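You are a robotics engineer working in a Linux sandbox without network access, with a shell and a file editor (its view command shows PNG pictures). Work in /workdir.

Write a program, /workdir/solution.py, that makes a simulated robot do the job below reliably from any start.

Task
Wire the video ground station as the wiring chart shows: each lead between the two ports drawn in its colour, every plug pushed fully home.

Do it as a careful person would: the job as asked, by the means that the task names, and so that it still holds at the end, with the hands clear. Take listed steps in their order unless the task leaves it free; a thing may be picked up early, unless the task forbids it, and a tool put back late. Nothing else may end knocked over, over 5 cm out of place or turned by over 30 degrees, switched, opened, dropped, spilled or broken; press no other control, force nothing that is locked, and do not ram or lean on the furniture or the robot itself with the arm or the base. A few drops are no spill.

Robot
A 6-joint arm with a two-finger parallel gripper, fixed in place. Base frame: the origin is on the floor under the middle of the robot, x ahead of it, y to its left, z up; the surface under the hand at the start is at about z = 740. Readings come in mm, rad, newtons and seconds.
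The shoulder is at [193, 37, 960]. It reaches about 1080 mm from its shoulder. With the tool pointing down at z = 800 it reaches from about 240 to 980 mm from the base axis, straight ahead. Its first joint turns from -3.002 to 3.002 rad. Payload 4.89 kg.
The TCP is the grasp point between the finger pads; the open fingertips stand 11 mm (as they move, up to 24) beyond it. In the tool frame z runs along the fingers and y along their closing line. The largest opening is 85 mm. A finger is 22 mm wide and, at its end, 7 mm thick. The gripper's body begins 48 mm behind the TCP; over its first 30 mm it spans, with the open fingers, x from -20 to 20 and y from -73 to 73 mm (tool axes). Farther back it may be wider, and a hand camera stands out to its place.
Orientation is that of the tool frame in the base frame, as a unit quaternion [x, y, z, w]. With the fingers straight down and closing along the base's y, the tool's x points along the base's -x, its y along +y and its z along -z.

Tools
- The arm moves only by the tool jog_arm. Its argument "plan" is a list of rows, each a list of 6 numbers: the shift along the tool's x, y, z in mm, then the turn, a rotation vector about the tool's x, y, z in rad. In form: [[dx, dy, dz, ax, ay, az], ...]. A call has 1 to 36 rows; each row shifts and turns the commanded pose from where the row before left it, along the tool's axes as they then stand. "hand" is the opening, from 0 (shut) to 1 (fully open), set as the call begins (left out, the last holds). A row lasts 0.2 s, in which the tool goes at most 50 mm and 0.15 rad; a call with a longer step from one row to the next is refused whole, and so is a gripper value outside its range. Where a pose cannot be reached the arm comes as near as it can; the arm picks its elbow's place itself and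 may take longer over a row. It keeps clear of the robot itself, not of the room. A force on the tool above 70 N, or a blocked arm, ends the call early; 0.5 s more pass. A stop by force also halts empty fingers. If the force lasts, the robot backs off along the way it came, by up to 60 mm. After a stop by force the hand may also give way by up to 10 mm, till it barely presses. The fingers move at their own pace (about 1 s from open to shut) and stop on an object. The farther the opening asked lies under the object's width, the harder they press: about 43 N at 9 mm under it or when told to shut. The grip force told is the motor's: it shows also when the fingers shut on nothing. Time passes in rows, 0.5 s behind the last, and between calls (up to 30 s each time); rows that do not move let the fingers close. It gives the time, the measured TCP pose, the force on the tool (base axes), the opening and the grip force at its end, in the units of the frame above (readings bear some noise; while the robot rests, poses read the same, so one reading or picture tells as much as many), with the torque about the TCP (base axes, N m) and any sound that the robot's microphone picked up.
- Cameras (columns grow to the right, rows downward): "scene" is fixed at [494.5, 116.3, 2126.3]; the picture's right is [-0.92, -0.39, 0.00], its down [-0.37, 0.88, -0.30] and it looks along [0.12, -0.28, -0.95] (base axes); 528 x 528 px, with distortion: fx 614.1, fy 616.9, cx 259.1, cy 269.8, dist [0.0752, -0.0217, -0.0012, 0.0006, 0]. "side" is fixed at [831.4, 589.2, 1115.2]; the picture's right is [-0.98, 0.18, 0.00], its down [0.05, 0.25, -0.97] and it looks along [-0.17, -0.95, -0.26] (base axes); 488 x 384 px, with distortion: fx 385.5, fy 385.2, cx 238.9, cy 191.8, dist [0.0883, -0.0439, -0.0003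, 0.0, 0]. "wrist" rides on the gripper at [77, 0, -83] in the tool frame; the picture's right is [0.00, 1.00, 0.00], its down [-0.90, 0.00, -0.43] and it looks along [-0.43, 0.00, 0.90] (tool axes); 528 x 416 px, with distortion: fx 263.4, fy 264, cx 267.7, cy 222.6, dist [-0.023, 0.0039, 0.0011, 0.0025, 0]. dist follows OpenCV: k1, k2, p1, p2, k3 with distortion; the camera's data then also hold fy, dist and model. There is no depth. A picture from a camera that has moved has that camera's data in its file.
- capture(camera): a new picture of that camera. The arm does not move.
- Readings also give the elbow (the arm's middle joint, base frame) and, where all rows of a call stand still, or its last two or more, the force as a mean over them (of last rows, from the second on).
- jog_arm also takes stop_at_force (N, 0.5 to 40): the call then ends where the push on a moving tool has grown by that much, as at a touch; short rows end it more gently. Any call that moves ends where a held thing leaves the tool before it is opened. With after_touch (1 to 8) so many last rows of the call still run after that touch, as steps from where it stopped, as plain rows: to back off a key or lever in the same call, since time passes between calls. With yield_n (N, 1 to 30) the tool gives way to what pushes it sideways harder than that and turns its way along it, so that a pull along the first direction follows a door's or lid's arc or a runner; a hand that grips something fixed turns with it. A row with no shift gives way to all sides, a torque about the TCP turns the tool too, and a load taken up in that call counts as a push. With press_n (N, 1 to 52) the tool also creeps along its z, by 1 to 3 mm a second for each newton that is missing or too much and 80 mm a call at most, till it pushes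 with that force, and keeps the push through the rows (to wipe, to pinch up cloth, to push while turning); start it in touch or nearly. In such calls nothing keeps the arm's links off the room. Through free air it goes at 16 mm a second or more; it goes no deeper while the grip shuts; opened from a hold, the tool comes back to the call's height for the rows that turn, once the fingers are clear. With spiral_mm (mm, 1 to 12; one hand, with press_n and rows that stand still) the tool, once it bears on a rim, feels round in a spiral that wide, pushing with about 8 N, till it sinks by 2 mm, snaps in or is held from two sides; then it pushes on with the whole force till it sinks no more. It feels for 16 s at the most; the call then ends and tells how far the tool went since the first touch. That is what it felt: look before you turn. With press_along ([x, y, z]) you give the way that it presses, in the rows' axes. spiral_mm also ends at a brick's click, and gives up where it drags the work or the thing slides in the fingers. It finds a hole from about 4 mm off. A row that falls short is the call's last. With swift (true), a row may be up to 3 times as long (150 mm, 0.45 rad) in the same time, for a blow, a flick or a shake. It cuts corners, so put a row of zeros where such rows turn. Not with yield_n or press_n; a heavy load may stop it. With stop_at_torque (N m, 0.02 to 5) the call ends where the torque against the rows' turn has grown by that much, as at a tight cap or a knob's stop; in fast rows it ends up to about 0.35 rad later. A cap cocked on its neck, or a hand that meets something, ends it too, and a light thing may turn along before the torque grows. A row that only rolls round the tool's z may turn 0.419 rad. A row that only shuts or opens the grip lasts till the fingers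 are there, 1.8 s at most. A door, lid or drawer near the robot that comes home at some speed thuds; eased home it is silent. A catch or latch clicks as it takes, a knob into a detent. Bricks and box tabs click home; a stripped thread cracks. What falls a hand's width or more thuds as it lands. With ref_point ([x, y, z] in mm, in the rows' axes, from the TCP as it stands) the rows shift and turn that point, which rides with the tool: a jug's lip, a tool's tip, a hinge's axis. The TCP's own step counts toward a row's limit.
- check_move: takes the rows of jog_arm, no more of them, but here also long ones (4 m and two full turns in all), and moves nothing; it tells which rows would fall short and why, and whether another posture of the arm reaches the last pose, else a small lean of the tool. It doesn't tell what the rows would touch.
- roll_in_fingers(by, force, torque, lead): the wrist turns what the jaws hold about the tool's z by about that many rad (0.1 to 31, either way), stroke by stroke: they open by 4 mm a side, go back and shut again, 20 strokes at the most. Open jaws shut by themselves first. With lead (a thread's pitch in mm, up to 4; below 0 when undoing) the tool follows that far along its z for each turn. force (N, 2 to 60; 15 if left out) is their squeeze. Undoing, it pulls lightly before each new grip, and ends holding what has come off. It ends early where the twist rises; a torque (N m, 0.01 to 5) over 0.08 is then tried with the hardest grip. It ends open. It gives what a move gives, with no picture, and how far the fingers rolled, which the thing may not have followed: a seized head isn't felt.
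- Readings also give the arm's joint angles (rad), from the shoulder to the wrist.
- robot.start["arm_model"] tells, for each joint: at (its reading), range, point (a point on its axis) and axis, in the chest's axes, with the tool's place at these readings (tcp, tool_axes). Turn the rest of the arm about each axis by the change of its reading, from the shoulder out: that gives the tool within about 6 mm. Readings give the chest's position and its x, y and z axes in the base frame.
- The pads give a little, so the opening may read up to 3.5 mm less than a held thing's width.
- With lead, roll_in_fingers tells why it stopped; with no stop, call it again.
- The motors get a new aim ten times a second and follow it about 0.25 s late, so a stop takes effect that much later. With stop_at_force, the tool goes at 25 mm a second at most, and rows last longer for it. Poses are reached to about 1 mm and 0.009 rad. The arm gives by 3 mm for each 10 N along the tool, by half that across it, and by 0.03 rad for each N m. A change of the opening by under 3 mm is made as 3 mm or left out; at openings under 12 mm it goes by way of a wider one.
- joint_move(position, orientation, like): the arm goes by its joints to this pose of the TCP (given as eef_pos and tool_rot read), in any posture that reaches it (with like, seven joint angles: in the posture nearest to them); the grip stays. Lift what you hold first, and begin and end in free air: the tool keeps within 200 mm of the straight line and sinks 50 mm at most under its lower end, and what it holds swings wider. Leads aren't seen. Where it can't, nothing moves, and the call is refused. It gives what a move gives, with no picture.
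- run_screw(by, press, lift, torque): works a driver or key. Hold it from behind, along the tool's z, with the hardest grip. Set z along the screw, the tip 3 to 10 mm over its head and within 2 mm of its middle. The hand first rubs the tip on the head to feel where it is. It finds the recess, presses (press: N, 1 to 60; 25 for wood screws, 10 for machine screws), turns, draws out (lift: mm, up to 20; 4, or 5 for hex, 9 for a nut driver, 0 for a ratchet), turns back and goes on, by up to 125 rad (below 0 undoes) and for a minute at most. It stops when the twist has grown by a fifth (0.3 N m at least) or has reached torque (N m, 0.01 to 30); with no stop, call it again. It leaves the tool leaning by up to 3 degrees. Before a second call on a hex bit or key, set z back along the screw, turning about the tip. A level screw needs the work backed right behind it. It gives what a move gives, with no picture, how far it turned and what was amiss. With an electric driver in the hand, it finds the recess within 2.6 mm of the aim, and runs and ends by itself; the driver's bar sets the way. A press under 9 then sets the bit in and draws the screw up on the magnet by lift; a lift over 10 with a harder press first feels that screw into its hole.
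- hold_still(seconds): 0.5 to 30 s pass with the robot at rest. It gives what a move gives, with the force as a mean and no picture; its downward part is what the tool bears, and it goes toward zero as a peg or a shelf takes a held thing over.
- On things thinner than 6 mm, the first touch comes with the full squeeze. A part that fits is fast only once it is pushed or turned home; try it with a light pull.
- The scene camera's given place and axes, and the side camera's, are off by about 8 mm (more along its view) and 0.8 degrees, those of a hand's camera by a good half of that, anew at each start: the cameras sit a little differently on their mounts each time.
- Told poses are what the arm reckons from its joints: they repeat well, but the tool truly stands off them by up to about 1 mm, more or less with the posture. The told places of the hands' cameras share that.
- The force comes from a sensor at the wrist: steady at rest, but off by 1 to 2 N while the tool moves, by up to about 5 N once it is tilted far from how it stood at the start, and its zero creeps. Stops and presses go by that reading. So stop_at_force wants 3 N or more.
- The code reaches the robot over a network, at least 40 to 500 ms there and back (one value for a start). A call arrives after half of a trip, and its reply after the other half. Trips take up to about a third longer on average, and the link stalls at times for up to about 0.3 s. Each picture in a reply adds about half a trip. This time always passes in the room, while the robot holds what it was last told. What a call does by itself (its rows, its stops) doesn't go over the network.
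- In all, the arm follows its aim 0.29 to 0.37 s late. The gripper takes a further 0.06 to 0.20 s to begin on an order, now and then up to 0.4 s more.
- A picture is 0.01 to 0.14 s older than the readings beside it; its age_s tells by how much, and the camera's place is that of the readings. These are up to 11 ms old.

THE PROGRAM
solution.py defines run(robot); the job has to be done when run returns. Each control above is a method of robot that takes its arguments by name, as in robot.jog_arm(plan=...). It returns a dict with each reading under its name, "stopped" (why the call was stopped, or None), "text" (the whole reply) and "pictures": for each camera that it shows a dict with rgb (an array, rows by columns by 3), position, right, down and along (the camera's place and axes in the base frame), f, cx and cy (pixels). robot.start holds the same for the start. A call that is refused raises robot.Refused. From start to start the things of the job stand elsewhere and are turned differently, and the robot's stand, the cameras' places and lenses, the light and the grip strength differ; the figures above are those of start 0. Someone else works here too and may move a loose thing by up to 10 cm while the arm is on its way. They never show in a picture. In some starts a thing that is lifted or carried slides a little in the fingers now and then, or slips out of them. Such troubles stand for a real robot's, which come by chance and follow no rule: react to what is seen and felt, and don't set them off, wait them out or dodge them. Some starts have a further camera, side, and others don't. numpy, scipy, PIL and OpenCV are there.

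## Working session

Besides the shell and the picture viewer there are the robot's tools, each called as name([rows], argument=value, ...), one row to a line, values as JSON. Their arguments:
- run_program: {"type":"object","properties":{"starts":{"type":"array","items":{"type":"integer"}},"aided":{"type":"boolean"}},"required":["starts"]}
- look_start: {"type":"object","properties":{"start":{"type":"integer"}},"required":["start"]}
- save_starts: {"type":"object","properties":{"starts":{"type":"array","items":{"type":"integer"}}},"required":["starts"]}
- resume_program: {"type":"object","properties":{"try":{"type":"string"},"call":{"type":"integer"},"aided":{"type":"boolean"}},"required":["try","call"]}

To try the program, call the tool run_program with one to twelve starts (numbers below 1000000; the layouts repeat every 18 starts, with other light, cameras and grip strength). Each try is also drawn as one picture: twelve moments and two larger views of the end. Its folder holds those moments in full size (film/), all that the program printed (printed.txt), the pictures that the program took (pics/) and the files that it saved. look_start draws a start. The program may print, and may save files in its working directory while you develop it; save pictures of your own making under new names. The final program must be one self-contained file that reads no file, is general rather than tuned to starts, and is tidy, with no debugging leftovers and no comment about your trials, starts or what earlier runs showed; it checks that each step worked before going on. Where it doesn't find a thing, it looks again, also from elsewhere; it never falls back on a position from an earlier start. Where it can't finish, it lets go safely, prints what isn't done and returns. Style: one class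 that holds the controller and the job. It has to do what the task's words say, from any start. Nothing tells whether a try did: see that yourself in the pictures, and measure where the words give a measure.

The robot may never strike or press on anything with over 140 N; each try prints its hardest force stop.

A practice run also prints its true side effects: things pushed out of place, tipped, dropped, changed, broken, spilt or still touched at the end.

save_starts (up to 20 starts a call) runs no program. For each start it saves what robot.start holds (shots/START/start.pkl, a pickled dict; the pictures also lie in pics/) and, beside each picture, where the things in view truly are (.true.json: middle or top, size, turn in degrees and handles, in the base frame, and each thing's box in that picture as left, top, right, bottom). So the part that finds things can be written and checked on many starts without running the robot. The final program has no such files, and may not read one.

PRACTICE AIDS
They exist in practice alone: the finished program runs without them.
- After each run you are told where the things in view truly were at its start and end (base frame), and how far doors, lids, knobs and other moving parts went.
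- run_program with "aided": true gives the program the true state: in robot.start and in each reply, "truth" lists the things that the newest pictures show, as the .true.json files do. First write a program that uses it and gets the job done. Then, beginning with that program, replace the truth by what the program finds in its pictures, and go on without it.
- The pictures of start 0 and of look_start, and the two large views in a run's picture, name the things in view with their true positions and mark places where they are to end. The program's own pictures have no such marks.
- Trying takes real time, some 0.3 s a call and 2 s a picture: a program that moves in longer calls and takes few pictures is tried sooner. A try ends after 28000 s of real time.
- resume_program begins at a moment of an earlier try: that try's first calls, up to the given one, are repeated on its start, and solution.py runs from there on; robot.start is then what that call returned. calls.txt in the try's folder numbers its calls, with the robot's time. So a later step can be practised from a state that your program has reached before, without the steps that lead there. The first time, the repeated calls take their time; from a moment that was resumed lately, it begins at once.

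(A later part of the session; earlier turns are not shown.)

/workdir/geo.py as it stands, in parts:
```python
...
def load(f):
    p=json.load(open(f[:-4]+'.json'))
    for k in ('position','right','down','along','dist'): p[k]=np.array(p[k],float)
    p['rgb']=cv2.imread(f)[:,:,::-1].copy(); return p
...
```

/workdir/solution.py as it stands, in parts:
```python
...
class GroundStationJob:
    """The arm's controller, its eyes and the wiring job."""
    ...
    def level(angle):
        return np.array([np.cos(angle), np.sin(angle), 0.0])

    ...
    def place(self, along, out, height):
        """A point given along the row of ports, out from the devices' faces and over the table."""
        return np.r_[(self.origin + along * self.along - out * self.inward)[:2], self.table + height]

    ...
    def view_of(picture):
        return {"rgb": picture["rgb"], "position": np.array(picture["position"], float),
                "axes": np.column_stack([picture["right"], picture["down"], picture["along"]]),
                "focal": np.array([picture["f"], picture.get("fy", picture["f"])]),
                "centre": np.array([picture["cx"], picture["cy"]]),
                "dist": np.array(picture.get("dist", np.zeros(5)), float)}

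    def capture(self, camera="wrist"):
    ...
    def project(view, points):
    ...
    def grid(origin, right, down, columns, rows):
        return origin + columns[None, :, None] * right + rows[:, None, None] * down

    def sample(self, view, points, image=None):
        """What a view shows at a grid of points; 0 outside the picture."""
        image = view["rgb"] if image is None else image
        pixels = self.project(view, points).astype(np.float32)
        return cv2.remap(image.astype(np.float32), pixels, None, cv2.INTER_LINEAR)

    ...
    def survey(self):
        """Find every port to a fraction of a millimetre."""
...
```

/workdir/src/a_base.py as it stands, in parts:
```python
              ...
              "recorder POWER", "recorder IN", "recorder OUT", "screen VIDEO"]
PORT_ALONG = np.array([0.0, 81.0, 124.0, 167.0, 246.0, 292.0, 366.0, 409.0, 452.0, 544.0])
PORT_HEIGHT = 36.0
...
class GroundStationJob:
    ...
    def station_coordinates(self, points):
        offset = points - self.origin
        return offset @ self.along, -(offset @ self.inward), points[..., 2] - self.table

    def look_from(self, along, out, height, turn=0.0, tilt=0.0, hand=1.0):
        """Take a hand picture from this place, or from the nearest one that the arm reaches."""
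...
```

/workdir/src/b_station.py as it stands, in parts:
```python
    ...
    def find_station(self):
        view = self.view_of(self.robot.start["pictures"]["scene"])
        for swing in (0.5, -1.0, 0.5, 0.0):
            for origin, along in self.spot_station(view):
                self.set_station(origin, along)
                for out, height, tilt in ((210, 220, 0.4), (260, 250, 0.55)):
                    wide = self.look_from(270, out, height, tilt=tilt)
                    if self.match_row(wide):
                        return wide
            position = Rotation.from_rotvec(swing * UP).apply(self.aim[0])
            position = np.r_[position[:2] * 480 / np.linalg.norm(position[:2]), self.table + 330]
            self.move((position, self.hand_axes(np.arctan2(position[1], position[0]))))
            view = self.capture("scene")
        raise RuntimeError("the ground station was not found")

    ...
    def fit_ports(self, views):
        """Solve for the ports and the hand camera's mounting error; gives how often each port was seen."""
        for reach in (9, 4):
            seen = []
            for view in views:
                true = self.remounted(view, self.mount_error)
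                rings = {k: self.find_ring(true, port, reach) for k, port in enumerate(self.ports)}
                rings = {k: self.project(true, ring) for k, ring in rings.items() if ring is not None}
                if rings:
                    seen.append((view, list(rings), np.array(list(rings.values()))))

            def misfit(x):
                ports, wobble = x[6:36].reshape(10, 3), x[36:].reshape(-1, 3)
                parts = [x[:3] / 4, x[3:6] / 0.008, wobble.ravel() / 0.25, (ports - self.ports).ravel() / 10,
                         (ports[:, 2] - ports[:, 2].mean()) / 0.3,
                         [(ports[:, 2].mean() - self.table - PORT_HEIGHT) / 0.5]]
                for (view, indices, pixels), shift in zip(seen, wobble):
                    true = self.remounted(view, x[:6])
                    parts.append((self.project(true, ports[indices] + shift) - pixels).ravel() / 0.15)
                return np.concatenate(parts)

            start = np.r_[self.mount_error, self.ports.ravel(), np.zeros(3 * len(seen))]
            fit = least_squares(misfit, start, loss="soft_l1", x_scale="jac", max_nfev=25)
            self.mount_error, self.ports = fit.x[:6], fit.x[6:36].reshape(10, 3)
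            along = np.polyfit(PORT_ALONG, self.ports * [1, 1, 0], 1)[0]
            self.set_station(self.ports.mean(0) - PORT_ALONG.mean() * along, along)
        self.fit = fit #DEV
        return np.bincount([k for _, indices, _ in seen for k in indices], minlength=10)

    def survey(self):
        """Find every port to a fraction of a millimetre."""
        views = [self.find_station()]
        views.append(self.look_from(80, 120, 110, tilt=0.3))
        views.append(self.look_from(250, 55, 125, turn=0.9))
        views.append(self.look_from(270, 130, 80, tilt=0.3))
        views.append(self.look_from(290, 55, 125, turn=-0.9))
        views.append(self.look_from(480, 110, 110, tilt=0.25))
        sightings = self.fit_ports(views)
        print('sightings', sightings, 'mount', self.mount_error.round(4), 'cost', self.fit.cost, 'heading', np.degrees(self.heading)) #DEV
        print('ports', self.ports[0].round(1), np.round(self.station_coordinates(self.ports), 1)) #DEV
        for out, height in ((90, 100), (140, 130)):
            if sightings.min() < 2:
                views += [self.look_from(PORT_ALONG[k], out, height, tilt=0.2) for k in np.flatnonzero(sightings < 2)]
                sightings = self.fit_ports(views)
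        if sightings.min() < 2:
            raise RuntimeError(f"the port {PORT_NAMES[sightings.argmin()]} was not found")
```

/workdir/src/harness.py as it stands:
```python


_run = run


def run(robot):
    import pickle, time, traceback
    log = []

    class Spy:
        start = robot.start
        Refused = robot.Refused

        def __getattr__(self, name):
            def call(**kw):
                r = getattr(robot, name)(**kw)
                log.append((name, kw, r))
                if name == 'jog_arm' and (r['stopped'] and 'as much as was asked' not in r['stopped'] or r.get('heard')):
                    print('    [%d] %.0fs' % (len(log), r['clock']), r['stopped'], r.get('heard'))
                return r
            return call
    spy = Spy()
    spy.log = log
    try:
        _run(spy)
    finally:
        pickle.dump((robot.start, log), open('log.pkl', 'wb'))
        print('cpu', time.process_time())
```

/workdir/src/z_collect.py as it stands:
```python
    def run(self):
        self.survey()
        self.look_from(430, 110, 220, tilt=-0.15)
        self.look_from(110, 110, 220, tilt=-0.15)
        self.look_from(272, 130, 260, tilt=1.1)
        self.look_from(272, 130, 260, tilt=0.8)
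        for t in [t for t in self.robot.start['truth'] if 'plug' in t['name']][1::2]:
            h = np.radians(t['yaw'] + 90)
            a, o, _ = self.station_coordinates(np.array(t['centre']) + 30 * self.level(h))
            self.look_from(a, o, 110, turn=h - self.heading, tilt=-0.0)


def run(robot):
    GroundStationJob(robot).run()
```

View /workdir/v/a.png

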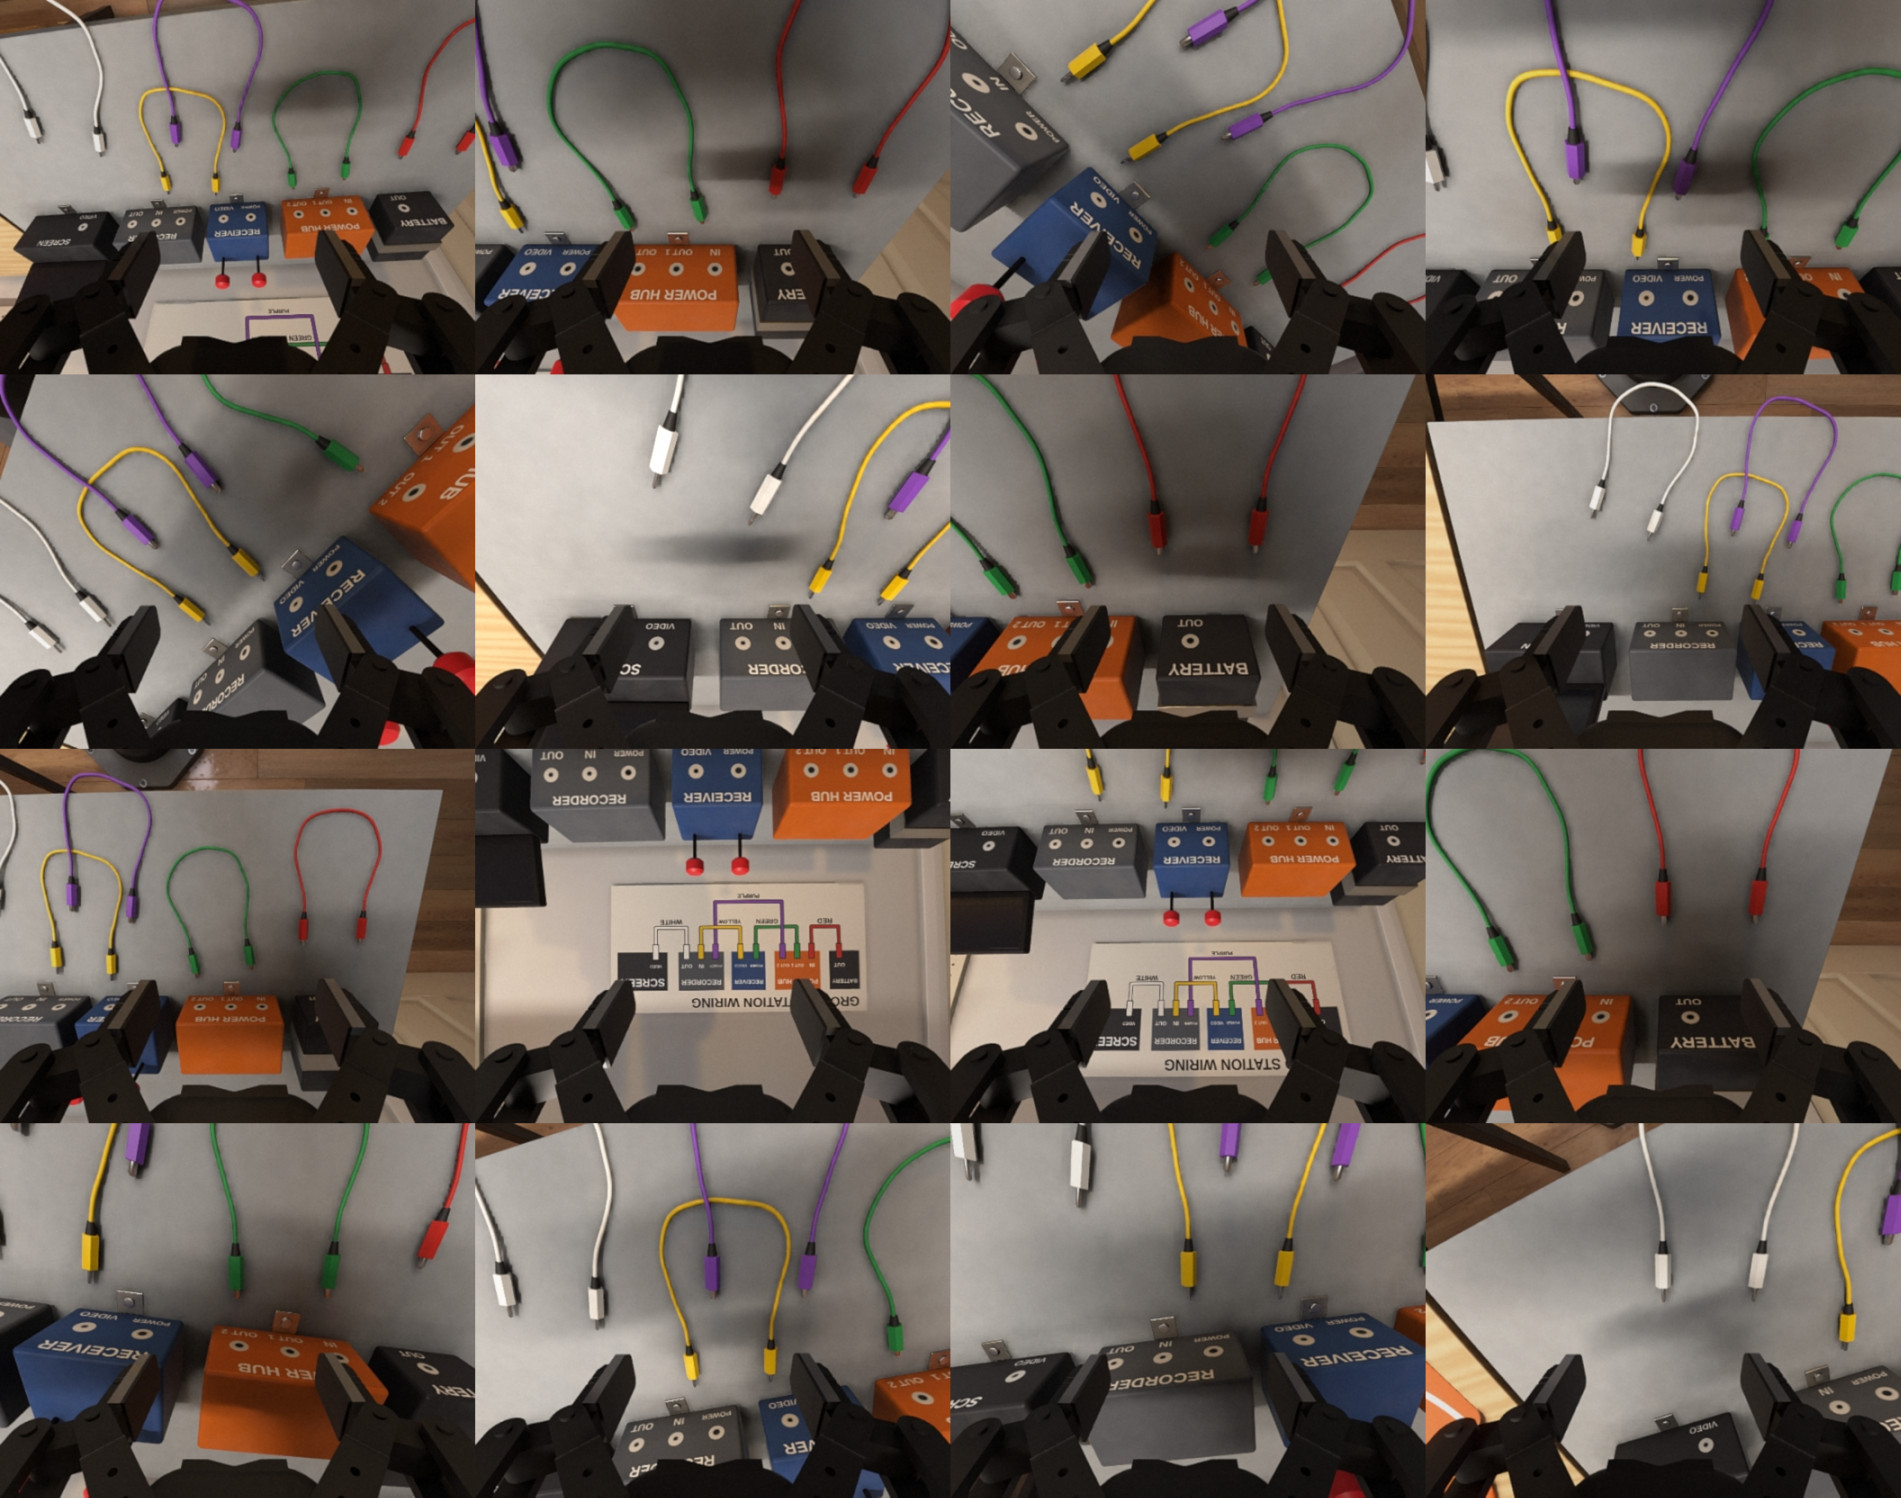

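```bash
cd /workdir; python3 - <<'E'
s=open('src/b_station.py').read()
s=s.replace("for reach in (9, 4):","for reach in (14, 6, 3):")
s=s.replace("look_from(80, 120, 110, tilt=0.3)","look_from(70, 100, 110, tilt=0.5)").replace("look_from(480, 110, 110, tilt=0.25)","look_from(480, 100, 110, tilt=0.5)").replace("look_from(270, 130, 80, tilt=0.3)","look_from(270, 70, 100, tilt=0.3)")
s=s.replace("""        print('sightings', sightings, 'mount', self.mount_error.round(4), 'cost', self.fit.cost, 'heading', np.degrees(self.heading)) #DEV
        print('ports', self.ports[0].round(1), np.round(self.station_coordinates(self.ports), 1)) #DEV
""","""        print('sightings', sightings, 'mount', self.mount_error.round(3).tolist(), 'cost %.1f heading %.2f' % (self.fit.cost, np.degrees(self.heading)), self.ports[0].round(1)) #DEV
""")
s=s.replace("(210, 220, 0.4), (260, 250, 0.55)","(200, 220, 0.5), (260, 250, 0.6)")
open('src/b_station.py','w').write(s)
s=open('src/a_base.py').read()
s=s.replace("[0.0, 81.0, 124.0, 167.0, 246.0, 292.0, 366.0, 409.0, 452.0, 544.0]","[0.0, 82.0, 125.0, 168.0, 247.0, 293.0, 367.0, 410.0, 453.0, 545.0]")
open('src/a_base.py','w').write(s)
s=open('src/z_collect.py').read()
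s=s.replace("""        self.look_from(272, 130, 260, tilt=1.1)
        self.look_from(272, 130, 260, tilt=0.8)
""","""        self.look_from(272, 130, 260, tilt=1.25)
""")
open('src/z_collect.py','w').write(s)
E
cat src/a_base.py src/b_station.py src/z_collect.py src/harness.py > solution.py
```

```text
(no output)
```

run_program(starts=[5,6,7,8,12,14,16,21], aided=true)

```text
start 5: the program ran to its end; ended at 38 s after 28 calls; force stops 0; side effects: none; picture: runs/007_start5/film.png
truly, at the start (base frame, mm): red lead middle [717.0, -78.0, 742.0]; red plug middle [810.0, -123.0, 746.0], turned -139.0 degrees; red plug middle [749.0, -175.0, 746.0], turned -139.0 degrees; green lead middle [535.0, -137.0, 742.0]; green plug middle [634.0, -163.0, 746.0], turned -128.0 degrees; green plug middle [585.0, -227.0, 746.0], turned -128.0 degrees; purple lead middle [434.0, -296.0, 742.0]; purple plug middle [537.0, -287.0, 746.0], turned -107.0 degrees; purple plug middle [513.0, -363.0, 746.0], turned -107.0 degrees; yellow lead middle [273.0, -291.0, 740.0]; yellow plug middle [368.0, -336.0, 746.0], turned -138.0 degrees; yellow plug middle [309.0, -390.0, 746.0], turned -138.0 degrees; white lead middle [150.0, -364.0, 727.0]; white plug middle [247.0, -398.0, 746.0], turned -133.0 degrees; white plug middle [193.0, -457.0, 746.0], turned -133.0 degrees
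truly, at the end (base frame, mm): red lead middle [717.0, -78.0, 742.0]; red plug middle [810.0, -123.0, 746.0], turned -139.0 degrees; red plug middle [749.0, -175.0, 746.0], turned -139.0 degrees; green lead middle [535.0, -137.0, 742.0]; green plug middle [634.0, -163.0, 746.0], turned -128.0 degrees; green plug middle [585.0, -227.0, 746.0], turned -128.0 degrees; purple lead middle [434.0, -296.0, 742.0]; purple plug middle [537.0, -287.0, 746.0], turned -107.0 degrees; purple plug middle [513.0, -363.0, 746.0], turned -107.0 degrees; yellow lead middle [273.0, -291.0, 740.0]; yellow plug middle [368.0, -336.0, 746.0], turned -138.0 degrees; yellow plug middle [309.0, -390.0, 746.0], turned -138.0 degrees; white lead middle [150.0, -364.0, 727.0]; white plug middle [247.0, -398.0, 746.0], turned -133.0 degrees; white plug middle [193.0, -457.0, 746.0], turned -133.0 degrees; landing pad middle [26.0, -775.0, 741.0], its own corners [[32.0, -545.0, 741.0], [-202.0, -774.0, 741.0], [33.0, -1006.0, 741.0], [83.0, -801.0, 741.0]], 88% lying open
sightings [2 4 4 4 6 6 4 5 4 2] mount [-4.397, 2.787, -9.355, -0.004, -0.0, 0.006] cost 6.9 heading -45.03 [ 775.4 -181.1  775.9]
cpu 5.77851411

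start 6: the program ran to its end; ended at 43 s after 28 calls; force stops 0; side effects: none; picture: runs/007_start6/film.png
truly, at the start (base frame, mm): red lead middle [658.0, -46.0, 742.0]; red plug middle [751.0, -91.0, 746.0], turned -139.0 degrees; red plug middle [690.0, -143.0, 746.0], turned -139.0 degrees; green lead middle [554.0, -171.0, 743.0]; green plug middle [633.0, -196.0, 746.0], turned -109.0 degrees; green plug middle [608.0, -272.0, 746.0], turned -109.0 degrees; purple lead middle [463.0, -93.0, 738.0]; purple plug middle [536.0, -165.0, 746.0], turned -157.0 degrees; purple plug middle [462.0, -196.0, 746.0], turned -157.0 degrees; yellow lead middle [287.0, -382.0, 742.0]; yellow plug middle [392.0, -387.0, 746.0], turned -115.0 degrees; yellow plug middle [358.0, -459.0, 746.0], turned -115.0 degrees; white lead middle [148.0, -404.0, 739.0]; white plug middle [249.0, -433.0, 746.0], turned -129.0 degrees; white plug middle [199.0, -495.0, 746.0], turned -129.0 degrees
truly, at the end (base frame, mm): red lead middle [658.0, -46.0, 742.0]; red plug middle [751.0, -91.0, 746.0], turned -139.0 degrees; red plug middle [690.0, -143.0, 746.0], turned -139.0 degrees; green lead middle [554.0, -171.0, 743.0]; green plug middle [633.0, -196.0, 746.0], turned -109.0 degrees; green plug middle [608.0, -272.0, 746.0], turned -109.0 degrees; purple lead middle [463.0, -93.0, 738.0]; purple plug middle [536.0, -165.0, 746.0], turned -157.0 degrees; purple plug middle [462.0, -196.0, 746.0], turned -157.0 degrees; yellow lead middle [287.0, -382.0, 742.0]; yellow plug middle [392.0, -387.0, 746.0], turned -115.0 degrees; yellow plug middle [358.0, -459.0, 746.0], turned -115.0 degrees; white lead middle [148.0, -404.0, 739.0]; white plug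 middle [249.0, -433.0, 746.0], turned -129.0 degrees; white plug middle [199.0, -495.0, 746.0], turned -129.0 degrees; landing pad middle [26.0, -775.0, 741.0], its own corners [[32.0, -545.0, 741.0], [-202.0, -774.0, 741.0], [33.0, -1006.0, 741.0], [83.0, -801.0, 741.0]], 88% lying open
sightings [3 4 4 4 5 6 4 5 4 2] mount [1.972, 2.359, -1.795, 0.005, -0.006, -0.004] cost 9.7 heading -45.03 [ 775.6 -180.9  776. ]
cpu 7.084565545

start 7: the program ran to its end; ended at 37 s after 28 calls; force stops 0; side effects: none; picture: runs/007_start7/film.png
truly, at the start (base frame, mm): red lead middle [837.0, -34.0, 742.0]; red plug middle [923.0, -93.0, 746.0], turned -148.0 degrees; red plug middle [855.0, -136.0, 746.0], turned -148.0 degrees; green lead middle [679.0, -194.0, 742.0]; green plug middle [774.0, -235.0, 746.0], turned -136.0 degrees; green plug middle [717.0, -291.0, 746.0], turned -136.0 degrees; purple lead middle [590.0, -267.0, 742.0]; purple plug middle [665.0, -338.0, 746.0], turned -156.0 degrees; purple plug middle [592.0, -370.0, 746.0], turned -156.0 degrees; yellow lead middle [404.0, -286.0, 738.0]; yellow plug middle [508.0, -305.0, 746.0], turned -123.0 degrees; yellow plug middle [464.0, -372.0, 746.0], turned -123.0 degrees; white lead middle [368.0, -443.0, 742.0]; white plug middle [431.0, -527.0, 746.0], turned -166.0 degrees; white plug middle [353.0, -547.0, 746.0], turned -166.0 degrees
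truly, at the end (base frame, mm): red lead middle [837.0, -34.0, 742.0]; red plug middle [923.0, -93.0, 746.0], turned -148.0 degrees; red plug middle [855.0, -136.0, 746.0], turned -148.0 degrees; green lead middle [679.0, -194.0, 742.0]; green plug middle [774.0, -235.0, 746.0], turned -136.0 degrees; green plug middle [717.0, -291.0, 746.0], turned -136.0 degrees; purple lead middle [590.0, -267.0, 742.0]; purple plug middle [665.0, -338.0, 746.0], turned -156.0 degrees; purple plug middle [592.0, -370.0, 746.0], turned -156.0 degrees; yellow lead middle [404.0, -286.0, 738.0]; yellow plug middle [508.0, -305.0, 746.0], turned -123.0 degrees; yellow plug middle [464.0, -372.0, 746.0], turned -123.0 degrees; white lead middle [368.0, -443.0, 742.0]; white plug middle [431.0, -527.0, 746.0], turned -166.0 degrees; white plug middle [353.0, -547.0, 746.0], turned -166.0 degrees; landing pad middle [167.0, -775.0, 741.0], its own corners [[174.0, -545.0, 741.0], [-60.0, -774.0, 741.0], [174.0, -1006.0, 741.0], [225.0, -801.0, 741.0]], 88% lying open
sightings [2 3 4 5 5 6 4 4 4 2] mount [4.023, 1.634, 6.58, 0.004, -0.006, -0.003] cost 7.5 heading -44.92 [ 917.3 -181.1  776.1]
cpu 5.738356446

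start 8: the program ran to its end; ended at 47 s after 28 calls; force stops 0; side effects: none; picture: runs/007_start8/film.png
truly, at the start (base frame, mm): red lead middle [901.0, -58.0, 742.0]; red plug middle [969.0, -135.0, 746.0], turned -162.0 degrees; red plug middle [893.0, -160.0, 746.0], turned -162.0 degrees; green lead middle [733.0, -152.0, 742.0]; green plug middle [835.0, -166.0, 746.0], turned -121.0 degrees; green plug middle [794.0, -235.0, 746.0], turned -121.0 degrees; purple lead middle [592.0, -241.0, 742.0]; purple plug middle [694.0, -257.0, 746.0], turned -121.0 degrees; purple plug middle [653.0, -325.0, 746.0], turned -121.0 degrees; yellow lead middle [516.0, -403.0, 742.0]; yellow plug middle [619.0, -425.0, 746.0], turned -124.0 degrees; yellow plug middle [574.0, -491.0, 746.0], turned -124.0 degrees; white lead middle [368.0, -470.0, 742.0]; white plug middle [473.0, -459.0, 746.0], turned -106.0 degrees; white plug middle [450.0, -536.0, 746.0], turned -106.0 degrees
truly, at the end (base frame, mm): red lead middle [901.0, -58.0, 742.0]; red plug middle [969.0, -135.0, 746.0], turned -162.0 degrees; red plug middle [893.0, -160.0, 746.0], turned -162.0 degrees; green lead middle [733.0, -152.0, 742.0]; green plug middle [835.0, -166.0, 746.0], turned -121.0 degrees; green plug middle [794.0, -235.0, 746.0], turned -121.0 degrees; purple lead middle [592.0, -241.0, 742.0]; purple plug middle [694.0, -257.0, 746.0], turned -121.0 degrees; purple plug middle [653.0, -325.0, 746.0], turned -121.0 degrees; yellow lead middle [516.0, -403.0, 742.0]; yellow plug middle [619.0, -425.0, 746.0], turned -124.0 degrees; yellow plug middle [574.0, -491.0, 746.0], turned -124.0 degrees; white lead middle [368.0, -470.0, 742.0]; white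 plug middle [473.0, -459.0, 746.0], turned -106.0 degrees; white plug middle [450.0, -536.0, 746.0], turned -106.0 degrees; landing pad middle [238.0, -775.0, 741.0], its own corners [[244.0, -545.0, 741.0], [10.0, -774.0, 741.0], [245.0, -1006.0, 741.0], [295.0, -801.0, 741.0]], 88% lying open
sightings [2 4 4 5 5 6 4 5 4 2] mount [1.457, -1.105, -1.825, -0.001, 0.008, 0.004] cost 8.4 heading -45.00 [ 988.4 -181.3  776.1]
cpu 7.421139764

start 12: the program ran to its end; ended at 40 s after 28 calls; force stops 0; side effects: none; picture: runs/007_start12/film.png
truly, at the start (base frame, mm): red lead middle [851.0, -51.0, 742.0]; red plug middle [945.0, -93.0, 746.0], turned -137.0 degrees; red plug middle [887.0, -148.0, 746.0], turned -137.0 degrees; green lead middle [749.0, -110.0, 742.0]; green plug middle [844.0, -151.0, 746.0], turned -136.0 degrees; green plug middle [786.0, -206.0, 746.0], turned -136.0 degrees; purple lead middle [572.0, -311.0, 742.0]; purple plug middle [674.0, -324.0, 746.0], turned -120.0 degrees; purple plug middle [634.0, -394.0, 746.0], turned -120.0 degrees; yellow lead middle [408.0, -335.0, 744.0]; yellow plug middle [520.0, -350.0, 746.0], turned -117.0 degrees; yellow plug middle [468.0, -412.0, 746.0], turned -116.0 degrees; white lead middle [366.0, -431.0, 743.0]; white plug middle [458.0, -468.0, 746.0], turned -137.0 degrees; white plug middle [411.0, -532.0, 746.0], turned -136.0 degrees
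truly, at the end (base frame, mm): red lead middle [851.0, -51.0, 742.0]; red plug middle [945.0, -93.0, 746.0], turned -137.0 degrees; red plug middle [887.0, -148.0, 746.0], turned -137.0 degrees; green lead middle [749.0, -110.0, 742.0]; green plug middle [844.0, -151.0, 746.0], turned -136.0 degrees; green plug middle [786.0, -206.0, 746.0], turned -136.0 degrees; purple lead middle [572.0, -311.0, 742.0]; purple plug middle [674.0, -324.0, 746.0], turned -120.0 degrees; purple plug middle [634.0, -394.0, 746.0], turned -120.0 degrees; yellow lead middle [408.0, -335.0, 744.0]; yellow plug middle [520.0, -350.0, 746.0], turned -117.0 degrees; yellow plug middle [468.0, -412.0, 746.0], turned -116.0 degrees; white lead middle [366.0, -431.0, 743.0]; white plug middle [458.0, -468.0, 746.0], turned -137.0 degrees; white plug middle [411.0, -532.0, 746.0], turned -136.0 degrees; landing pad middle [167.0, -775.0, 741.0], its own corners [[174.0, -545.0, 741.0], [-60.0, -774.0, 741.0], [174.0, -1006.0, 741.0], [225.0, -801.0, 741.0]], 88% lying open
sightings [3 4 4 5 5 6 5 5 4 3] mount [-3.875, -3.149, -2.906, -0.008, 0.011, 0.011] cost 11.0 heading -45.01 [ 918.2 -181.6  776.4]
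cpu 6.875738796

start 14: the program ran to its end; ended at 37 s after 28 calls; force stops 0; side effects: none; picture: runs/007_start14/film.png
truly, at the start (base frame, mm): red lead middle [828.0, -88.0, 742.0]; red plug middle [880.0, -177.0, 746.0], turned -172.0 degrees; red plug middle [801.0, -187.0, 746.0], turned -172.0 degrees; green lead middle [683.0, -259.0, 742.0]; green plug middle [786.0, -253.0, 746.0], turned -109.0 degrees; green plug middle [759.0, -329.0, 746.0], turned -109.0 degrees; purple lead middle [550.0, -290.0, 742.0]; purple plug middle [633.0, -352.0, 746.0], turned -150.0 degrees; purple plug middle [564.0, -392.0, 746.0], turned -150.0 degrees; yellow lead middle [507.0, -408.0, 742.0]; yellow plug middle [605.0, -457.0, 746.0], turned -143.0 degrees; yellow plug middle [540.0, -505.0, 746.0], turned -143.0 degrees; white lead middle [300.0, -470.0, 740.0]; white plug middle [404.0, -487.0, 746.0], turned -122.0 degrees; white plug middle [362.0, -555.0, 746.0], turned -122.0 degrees
truly, at the end (base frame, mm): red lead middle [828.0, -88.0, 742.0]; red plug middle [880.0, -177.0, 746.0], turned -172.0 degrees; red plug middle [801.0, -187.0, 746.0], turned -172.0 degrees; green lead middle [683.0, -259.0, 742.0]; green plug middle [786.0, -253.0, 746.0], turned -109.0 degrees; green plug middle [759.0, -329.0, 746.0], turned -109.0 degrees; purple lead middle [550.0, -290.0, 742.0]; purple plug middle [633.0, -352.0, 746.0], turned -150.0 degrees; purple plug middle [564.0, -392.0, 746.0], turned -150.0 degrees; yellow lead middle [507.0, -408.0, 742.0]; yellow plug middle [605.0, -457.0, 746.0], turned -143.0 degrees; yellow plug middle [540.0, -505.0, 746.0], turned -143.0 degrees; white lead middle [300.0, -470.0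, 740.0]; white plug middle [404.0, -487.0, 746.0], turned -122.0 degrees; white plug middle [362.0, -555.0, 746.0], turned -122.0 degrees; landing pad middle [167.0, -846.0, 741.0], its own corners [[174.0, -616.0, 741.0], [-60.0, -845.0, 741.0], [174.0, -1077.0, 741.0], [225.0, -871.0, 741.0]], 88% lying open
sightings [2 3 4 5 5 6 5 4 4 2] mount [-1.285, -2.353, 7.615, -0.003, -0.001, 0.003] cost 7.1 heading -44.97 [ 916.4 -252.3  776. ]
cpu 5.317455782

start 16: the program ran to its end; ended at 50 s after 28 calls; force stops 0; side effects: none; picture: runs/007_start16/film.png
truly, at the start (base frame, mm): red lead middle [785.0, 53.0, 742.0]; red plug middle [882.0, 19.0, 746.0], turned -132.0 degrees; red plug middle [829.0, -40.0, 746.0], turned -132.0 degrees; green lead middle [671.0, -49.0, 742.0]; green plug middle [764.0, -94.0, 746.0], turned -138.0 degrees; green plug middle [704.0, -147.0, 746.0], turned -138.0 degrees; purple lead middle [555.0, -230.0, 742.0]; purple plug middle [658.0, -238.0, 746.0], turned -117.0 degrees; purple plug middle [622.0, -310.0, 746.0], turned -117.0 degrees; yellow lead middle [445.0, -350.0, 742.0]; yellow plug middle [548.0, -329.0, 746.0], turned -101.0 degrees; yellow plug middle [533.0, -408.0, 746.0], turned -101.0 degrees; white lead middle [336.0, -494.0, 742.0]; white plug middle [440.0, -479.0, 746.0], turned -104.0 degrees; white plug middle [420.0, -556.0, 746.0], turned -104.0 degrees
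truly, at the end (base frame, mm): red lead middle [785.0, 53.0, 742.0]; red plug middle [882.0, 19.0, 746.0], turned -132.0 degrees; red plug middle [829.0, -40.0, 746.0], turned -132.0 degrees; green lead middle [671.0, -49.0, 742.0]; green plug middle [764.0, -94.0, 746.0], turned -138.0 degrees; green plug middle [704.0, -147.0, 746.0], turned -138.0 degrees; purple lead middle [555.0, -230.0, 742.0]; purple plug middle [658.0, -238.0, 746.0], turned -117.0 degrees; purple plug middle [622.0, -310.0, 746.0], turned -117.0 degrees; yellow lead middle [445.0, -350.0, 742.0]; yellow plug middle [548.0, -329.0, 746.0], turned -101.0 degrees; yellow plug middle [533.0, -408.0, 746.0], turned -101.0 degrees; white lead middle [336.0, -494.0, 742.0]; white plug middle [440.0, -479.0, 746.0], turned -104.0 degrees; white plug middle [420.0, -556.0, 746.0], turned -104.0 degrees; landing pad middle [167.0, -705.0, 741.0], its own corners [[174.0, -475.0, 741.0], [-60.0, -703.0, 741.0], [174.0, -936.0, 741.0], [225.0, -730.0, 741.0]], 88% lying open
sightings [2 3 4 5 5 5 5 4 4 2] mount [-1.327, -1.4, 12.902, -0.001, 0.006, -0.007] cost 5.5 heading -44.97 [ 916.8 -110.4  776.1]
cpu 5.159547757

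start 21: the program ran to its end; ended at 48 s after 28 calls; force stops 0; side effects: none; picture: runs/007_start21/film.png
truly, at the start (base frame, mm): red lead middle [854.0, -46.0, 742.0]; red plug middle [952.0, -79.0, 746.0], turned -132.0 degrees; red plug middle [898.0, -139.0, 746.0], turned -132.0 degrees; green lead middle [678.0, -127.0, 742.0]; green plug middle [771.0, -172.0, 746.0], turned -139.0 degrees; green plug middle [711.0, -225.0, 746.0], turned -139.0 degrees; purple lead middle [525.0, -239.0, 742.0]; purple plug middle [627.0, -256.0, 746.0], turned -122.0 degrees; purple plug middle [584.0, -324.0, 746.0], turned -122.0 degrees; yellow lead middle [488.0, -362.0, 743.0]; yellow plug middle [588.0, -397.0, 746.0], turned -132.0 degrees; yellow plug middle [535.0, -456.0, 746.0], turned -133.0 degrees; white lead middle [395.0, -410.0, 744.0]; white plug middle [476.0, -474.0, 746.0], turned -151.0 degrees; white plug middle [407.0, -516.0, 746.0], turned -150.0 degrees
truly, at the end (base frame, mm): red lead middle [854.0, -46.0, 742.0]; red plug middle [952.0, -79.0, 746.0], turned -132.0 degrees; red plug middle [898.0, -139.0, 746.0], turned -132.0 degrees; green lead middle [678.0, -127.0, 742.0]; green plug middle [771.0, -172.0, 746.0], turned -139.0 degrees; green plug middle [711.0, -225.0, 746.0], turned -139.0 degrees; purple lead middle [525.0, -239.0, 742.0]; purple plug middle [627.0, -256.0, 746.0], turned -122.0 degrees; purple plug middle [584.0, -324.0, 746.0], turned -122.0 degrees; yellow lead middle [488.0, -362.0, 743.0]; yellow plug middle [588.0, -397.0, 746.0], turned -132.0 degrees; yellow plug middle [535.0, -456.0, 746.0], turned -133.0 degrees; white lead middle [395.0, -410.0, 744.0]; white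 plug middle [476.0, -474.0, 746.0], turned -151.0 degrees; white plug middle [407.0, -516.0, 746.0], turned -150.0 degrees; landing pad middle [167.0, -775.0, 741.0], its own corners [[174.0, -545.0, 741.0], [-60.0, -774.0, 741.0], [174.0, -1006.0, 741.0], [225.0, -801.0, 741.0]], 88% lying open
sightings [2 3 4 5 5 6 5 5 4 2] mount [0.737, -1.949, 1.137, 0.006, 0.002, -0.009] cost 4.4 heading -45.07 [ 917.8 -181.7  776. ]
cpu 7.496181595
```

```bash
cd /workdir; python3 - <<'E'
import pickle,glob,cv2,numpy as np
rows=[]
for f in sorted(glob.glob('runs/00[67]_*/log.pkl')):
    st,log=pickle.load(open(f,'rb'))
    caps=[r['pictures']['wrist']['rgb'] for n,k,r in log if n=='capture' and 'wrist' in r['pictures']]
    k=-9 if '006' in f else -8
    rows.append(np.hstack([caps[k][:280,:400],caps[-1][60:340,150:380]])[:,:,::-1])
cv2.imwrite('v/a.png',np.vstack([np.hstack(rows[k:k+3]) for k in range(0,12,3)]))
E
```

```text
(no output)
```

View /workdir/v/a.png

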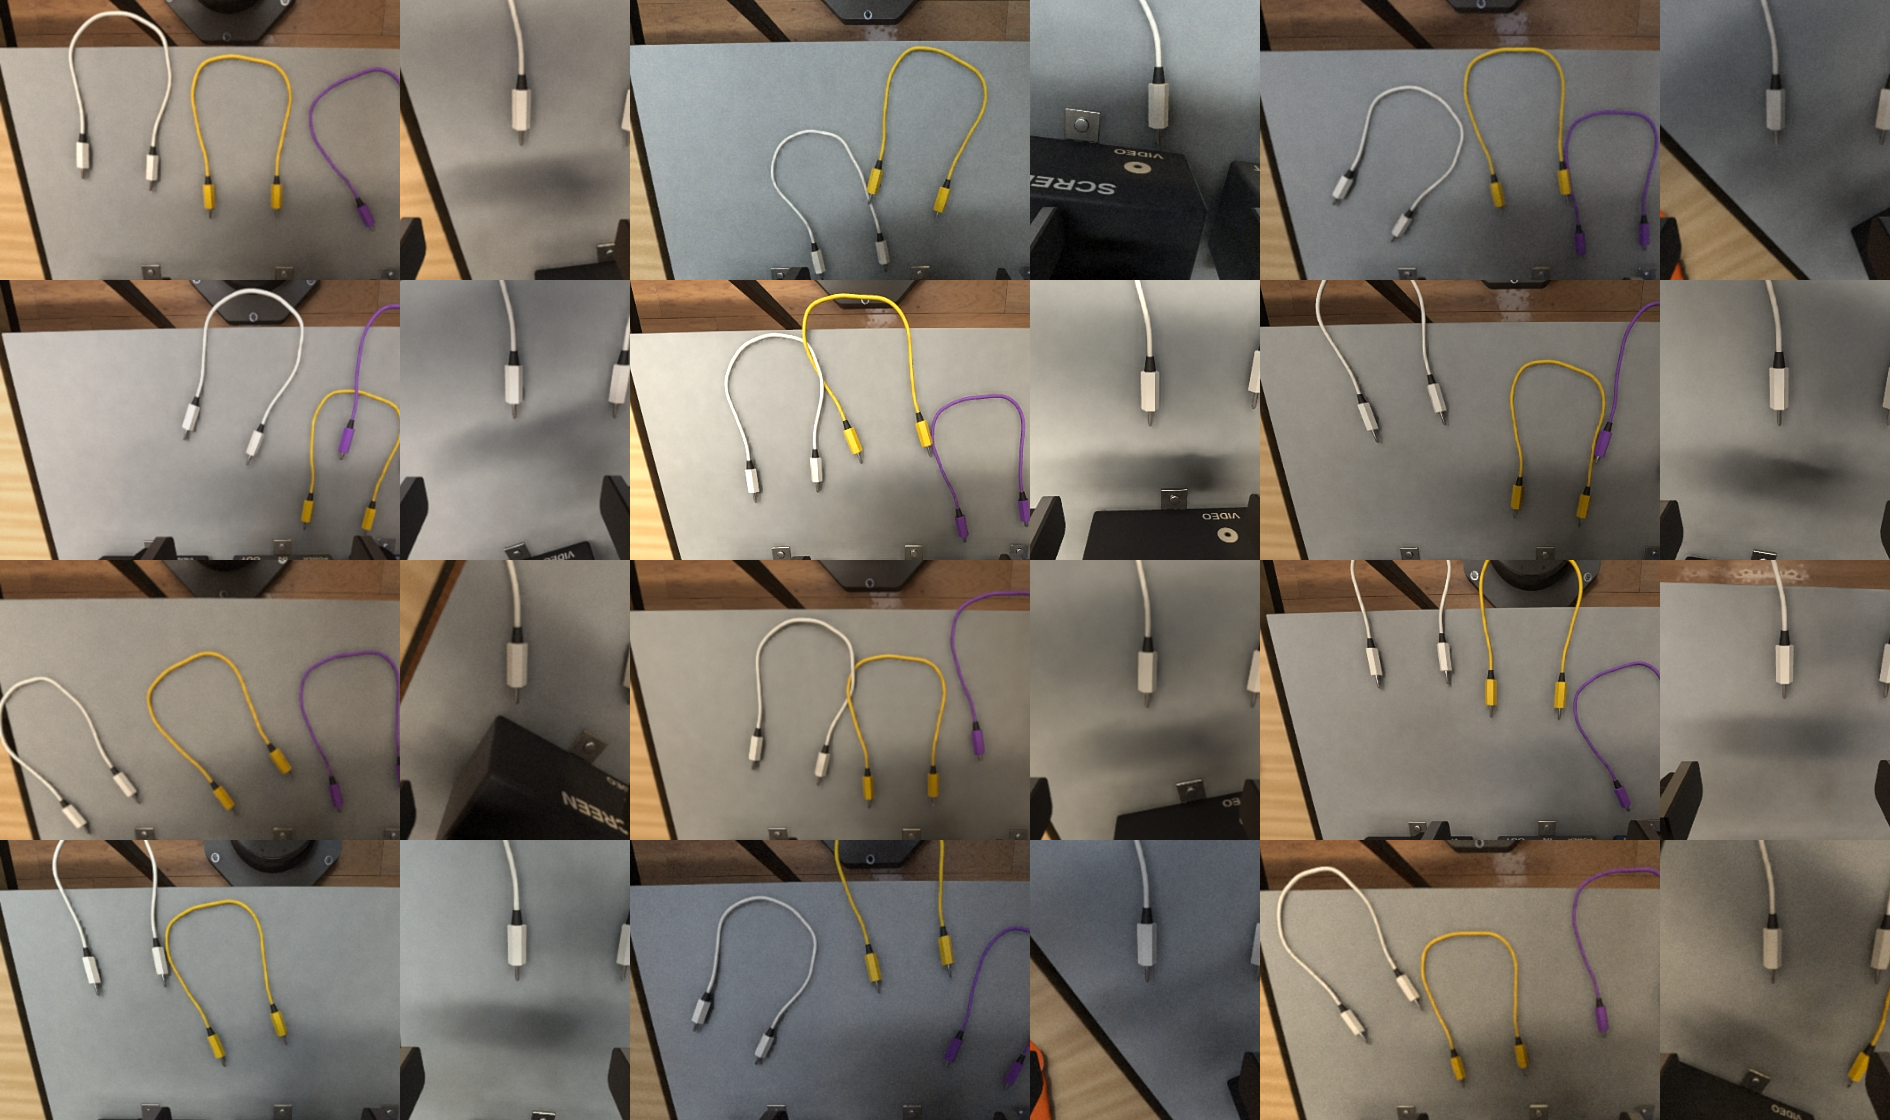

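```bash
cd /workdir; cat > replay.py <<'E'
"""Offline: rebuild a job with its calibration from a logged try."""
import pickle, os, numpy as np, importlib
import solution as S
class Replay:
    class Refused(Exception): pass
    def __init__(s,path):
        s.start,s.log=pickle.load(open(path+'/log.pkl','rb')); s.k=0
    def __getattr__(s,name):
        def call(**kw):
            while s.log[s.k][0]!=name: s.k+=1
            s.k+=1; return s.log[s.k-1][2]
        return call
def job(path):
    r=Replay(path); j=S.GroundStationJob(r)
    c=path+'/calib.pkl'
    if os.path.exists(c): d=pickle.load(open(c,'rb'))
    else:
        j.survey(); d={k:getattr(j,k) for k in ('mount_error','ports','origin','along','inward','heading','table')}; pickle.dump(d,open(c,'wb'))
    j.__dict__.update(d)
    views={}
    for k,(n,kw,res) in enumerate(r.log):
        if n=='jog_arm': j.reading=res
        if n=='capture' and 'wrist' in res['pictures']:
            r.k=k; v=j.capture(); v['truth']=res.get('truth'); views[k+1]=v
    return j,views
E
cat > t6.py <<'E'
from replay import *
import cv2,glob
j,V=job('runs/007_start14'); V=list(V.values())
def show(v,o,a,b,xs,ys,s=2):
    im=j.sample(v,j.grid(o,a,b,np.arange(xs[0],xs[1],1/s),np.arange(ys[0],ys[1],1/s)))[:,:,::-1]
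    im=np.clip(255*(im/255)**0.6,0,255).astype(np.uint8).copy()
    for x in range(-100,800,50): cv2.putText(im,str(x),((x-xs[0])*s,12),0,0.4,(0,255,255)); cv2.line(im,((x-xs[0])*s,0),((x-xs[0])*s,25),(0,255,255))
    for y in range(-300,400,20): cv2.putText(im,str(y),(0,(y-ys[0])*s),0,0.4,(0,255,255)); cv2.line(im,(0,(y-ys[0])*s),(30,(y-ys[0])*s),(0,255,255))
    return im
O=j.place(0,0,0)
a=show(V[0],O,j.along,-S.UP,(-200,750),(-100,10))
b=np.maximum(show(V[6],O,j.along,-j.inward,(-200,750),(-20,290))*(np.arange(1900)>950)[None,:,None].astype(np.uint8),show(V[7],O,j.along,-j.inward,(-200,750),(-20,290))*(np.arange(1900)<=950)[None,:,None].astype(np.uint8))
c=show(V[8],j.place(0,-280,0),j.along,-S.UP,(-200,750),(-430,-120))
cv2.imwrite('v/a.png',np.vstack([a,b,c]))
# heights from scene+side cameras
st=j.robot.start
sc,sd=[j.view_of(st['pictures'][c]) for c in ('scene','side')]
box=lambda a0,a1,o0,o1,h0,h1:[[j.place(a,o,h) for a,o,h in e] for e in ([(a0,o0,h1),(a1,o0,h1),(a1,o1,h1),(a0,o1,h1),(a0,o0,h1),(a0,o0,h0)],[(a1,o0,h1),(a1,o0,h0)],[(a1,o1,h1),(a1,o1,h0)],[(a0,o1,h1),(a0,o1,h0)])]
ims=[]
for v in (sd,V[0],V[5]):
    im=cv2.resize(np.clip(255*(v['rgb'][:384,:488,::-1]/255)**0.6,0,255).astype(np.uint8),None,fx=1.3,fy=1.3)
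    for B in [(-65,665,0,-90,0,74),(232,308,-45,-80,74,135),(505,665,-35,-90,74,170)]:
        for e in box(*B): cv2.polylines(im,[(j.project(v,np.array(e))*1.3).astype(np.int32)],False,(0,255,0))
    ims.append(im)
cv2.imwrite('v/b.png',np.hstack(ims))
# colours
C={}
for f in sorted(glob.glob('runs/007_*')):
    j,V=job(f)
    for v in list(V.values())[6:8]+list(V.values())[9:]:
        t=j.sample(v,j.grid(j.place(0,0,0),j.along,-j.inward,np.arange(-50,620,5.),np.arange(30,220,5.))).reshape(-1,3)
        t=t[t.min(1)>5]; wb=np.median(t/t.mean(1,keepdims=True),0)
        for th in v['truth']:
            if 'plug' in th['name']:
                a=j.level(np.radians(th['yaw']+90)); P=np.array(th['centre'])
                uv=j.project(v,P)
                if not(20<uv[0]<500 and 20<uv[1]<260): continue
                c=j.sample(v,j.grid(P,a,np.cross(S.UP,a),np.arange(-8,8.),np.arange(-4,5.))).reshape(-1,3)/wb
                m=c.mean(1)+8; x=(c[:,0]-c[:,1])/m; y=((c[:,0]+c[:,1])/2-c[:,2])/m
                C.setdefault(th['name'],[]).append((np.median(x),np.median(y),np.median(m),np.median(m)/np.median(t.mean(1)+8)))
for k,c in C.items():
    c=np.array(c); h=np.degrees(np.arctan2(c[:,1],c[:,0])); print(k,len(c),'hue',np.percentile(h,[0,5,50,95,100]).round(),'sat',np.percentile(np.hypot(c[:,0],c[:,1]),[0,5,50,100]).round(2),'val',np.percentile(c[:,3],[0,5,50,100]).round(2))
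E
python3 t6.py | grep -v sight
```

```text
purple plug 62 hue [-57. -55. -52. -48. -45.] sat [0.52 0.57 0.67 0.71] val [0.49 0.55 0.79 1.1 ]
yellow plug 46 hue [74. 74. 76. 78. 87.] sat [0.81 0.96 1.27 1.38] val [0.66 0.68 0.92 1.35]
white plug 41 hue [-128. -116.   56.   66.   73.] sat [0.   0.01 0.05 0.11] val [1.21 1.27 1.64 2.23]
red plug 35 hue [28. 28. 29. 30. 30.] sat [1.53 1.54 1.62 1.73] val [0.4  0.42 0.53 0.75]
green plug 57 hue [158. 161. 164. 166. 167.] sat [0.61 0.73 0.96 1.04] val [0.4  0.41 0.51 0.86]
```

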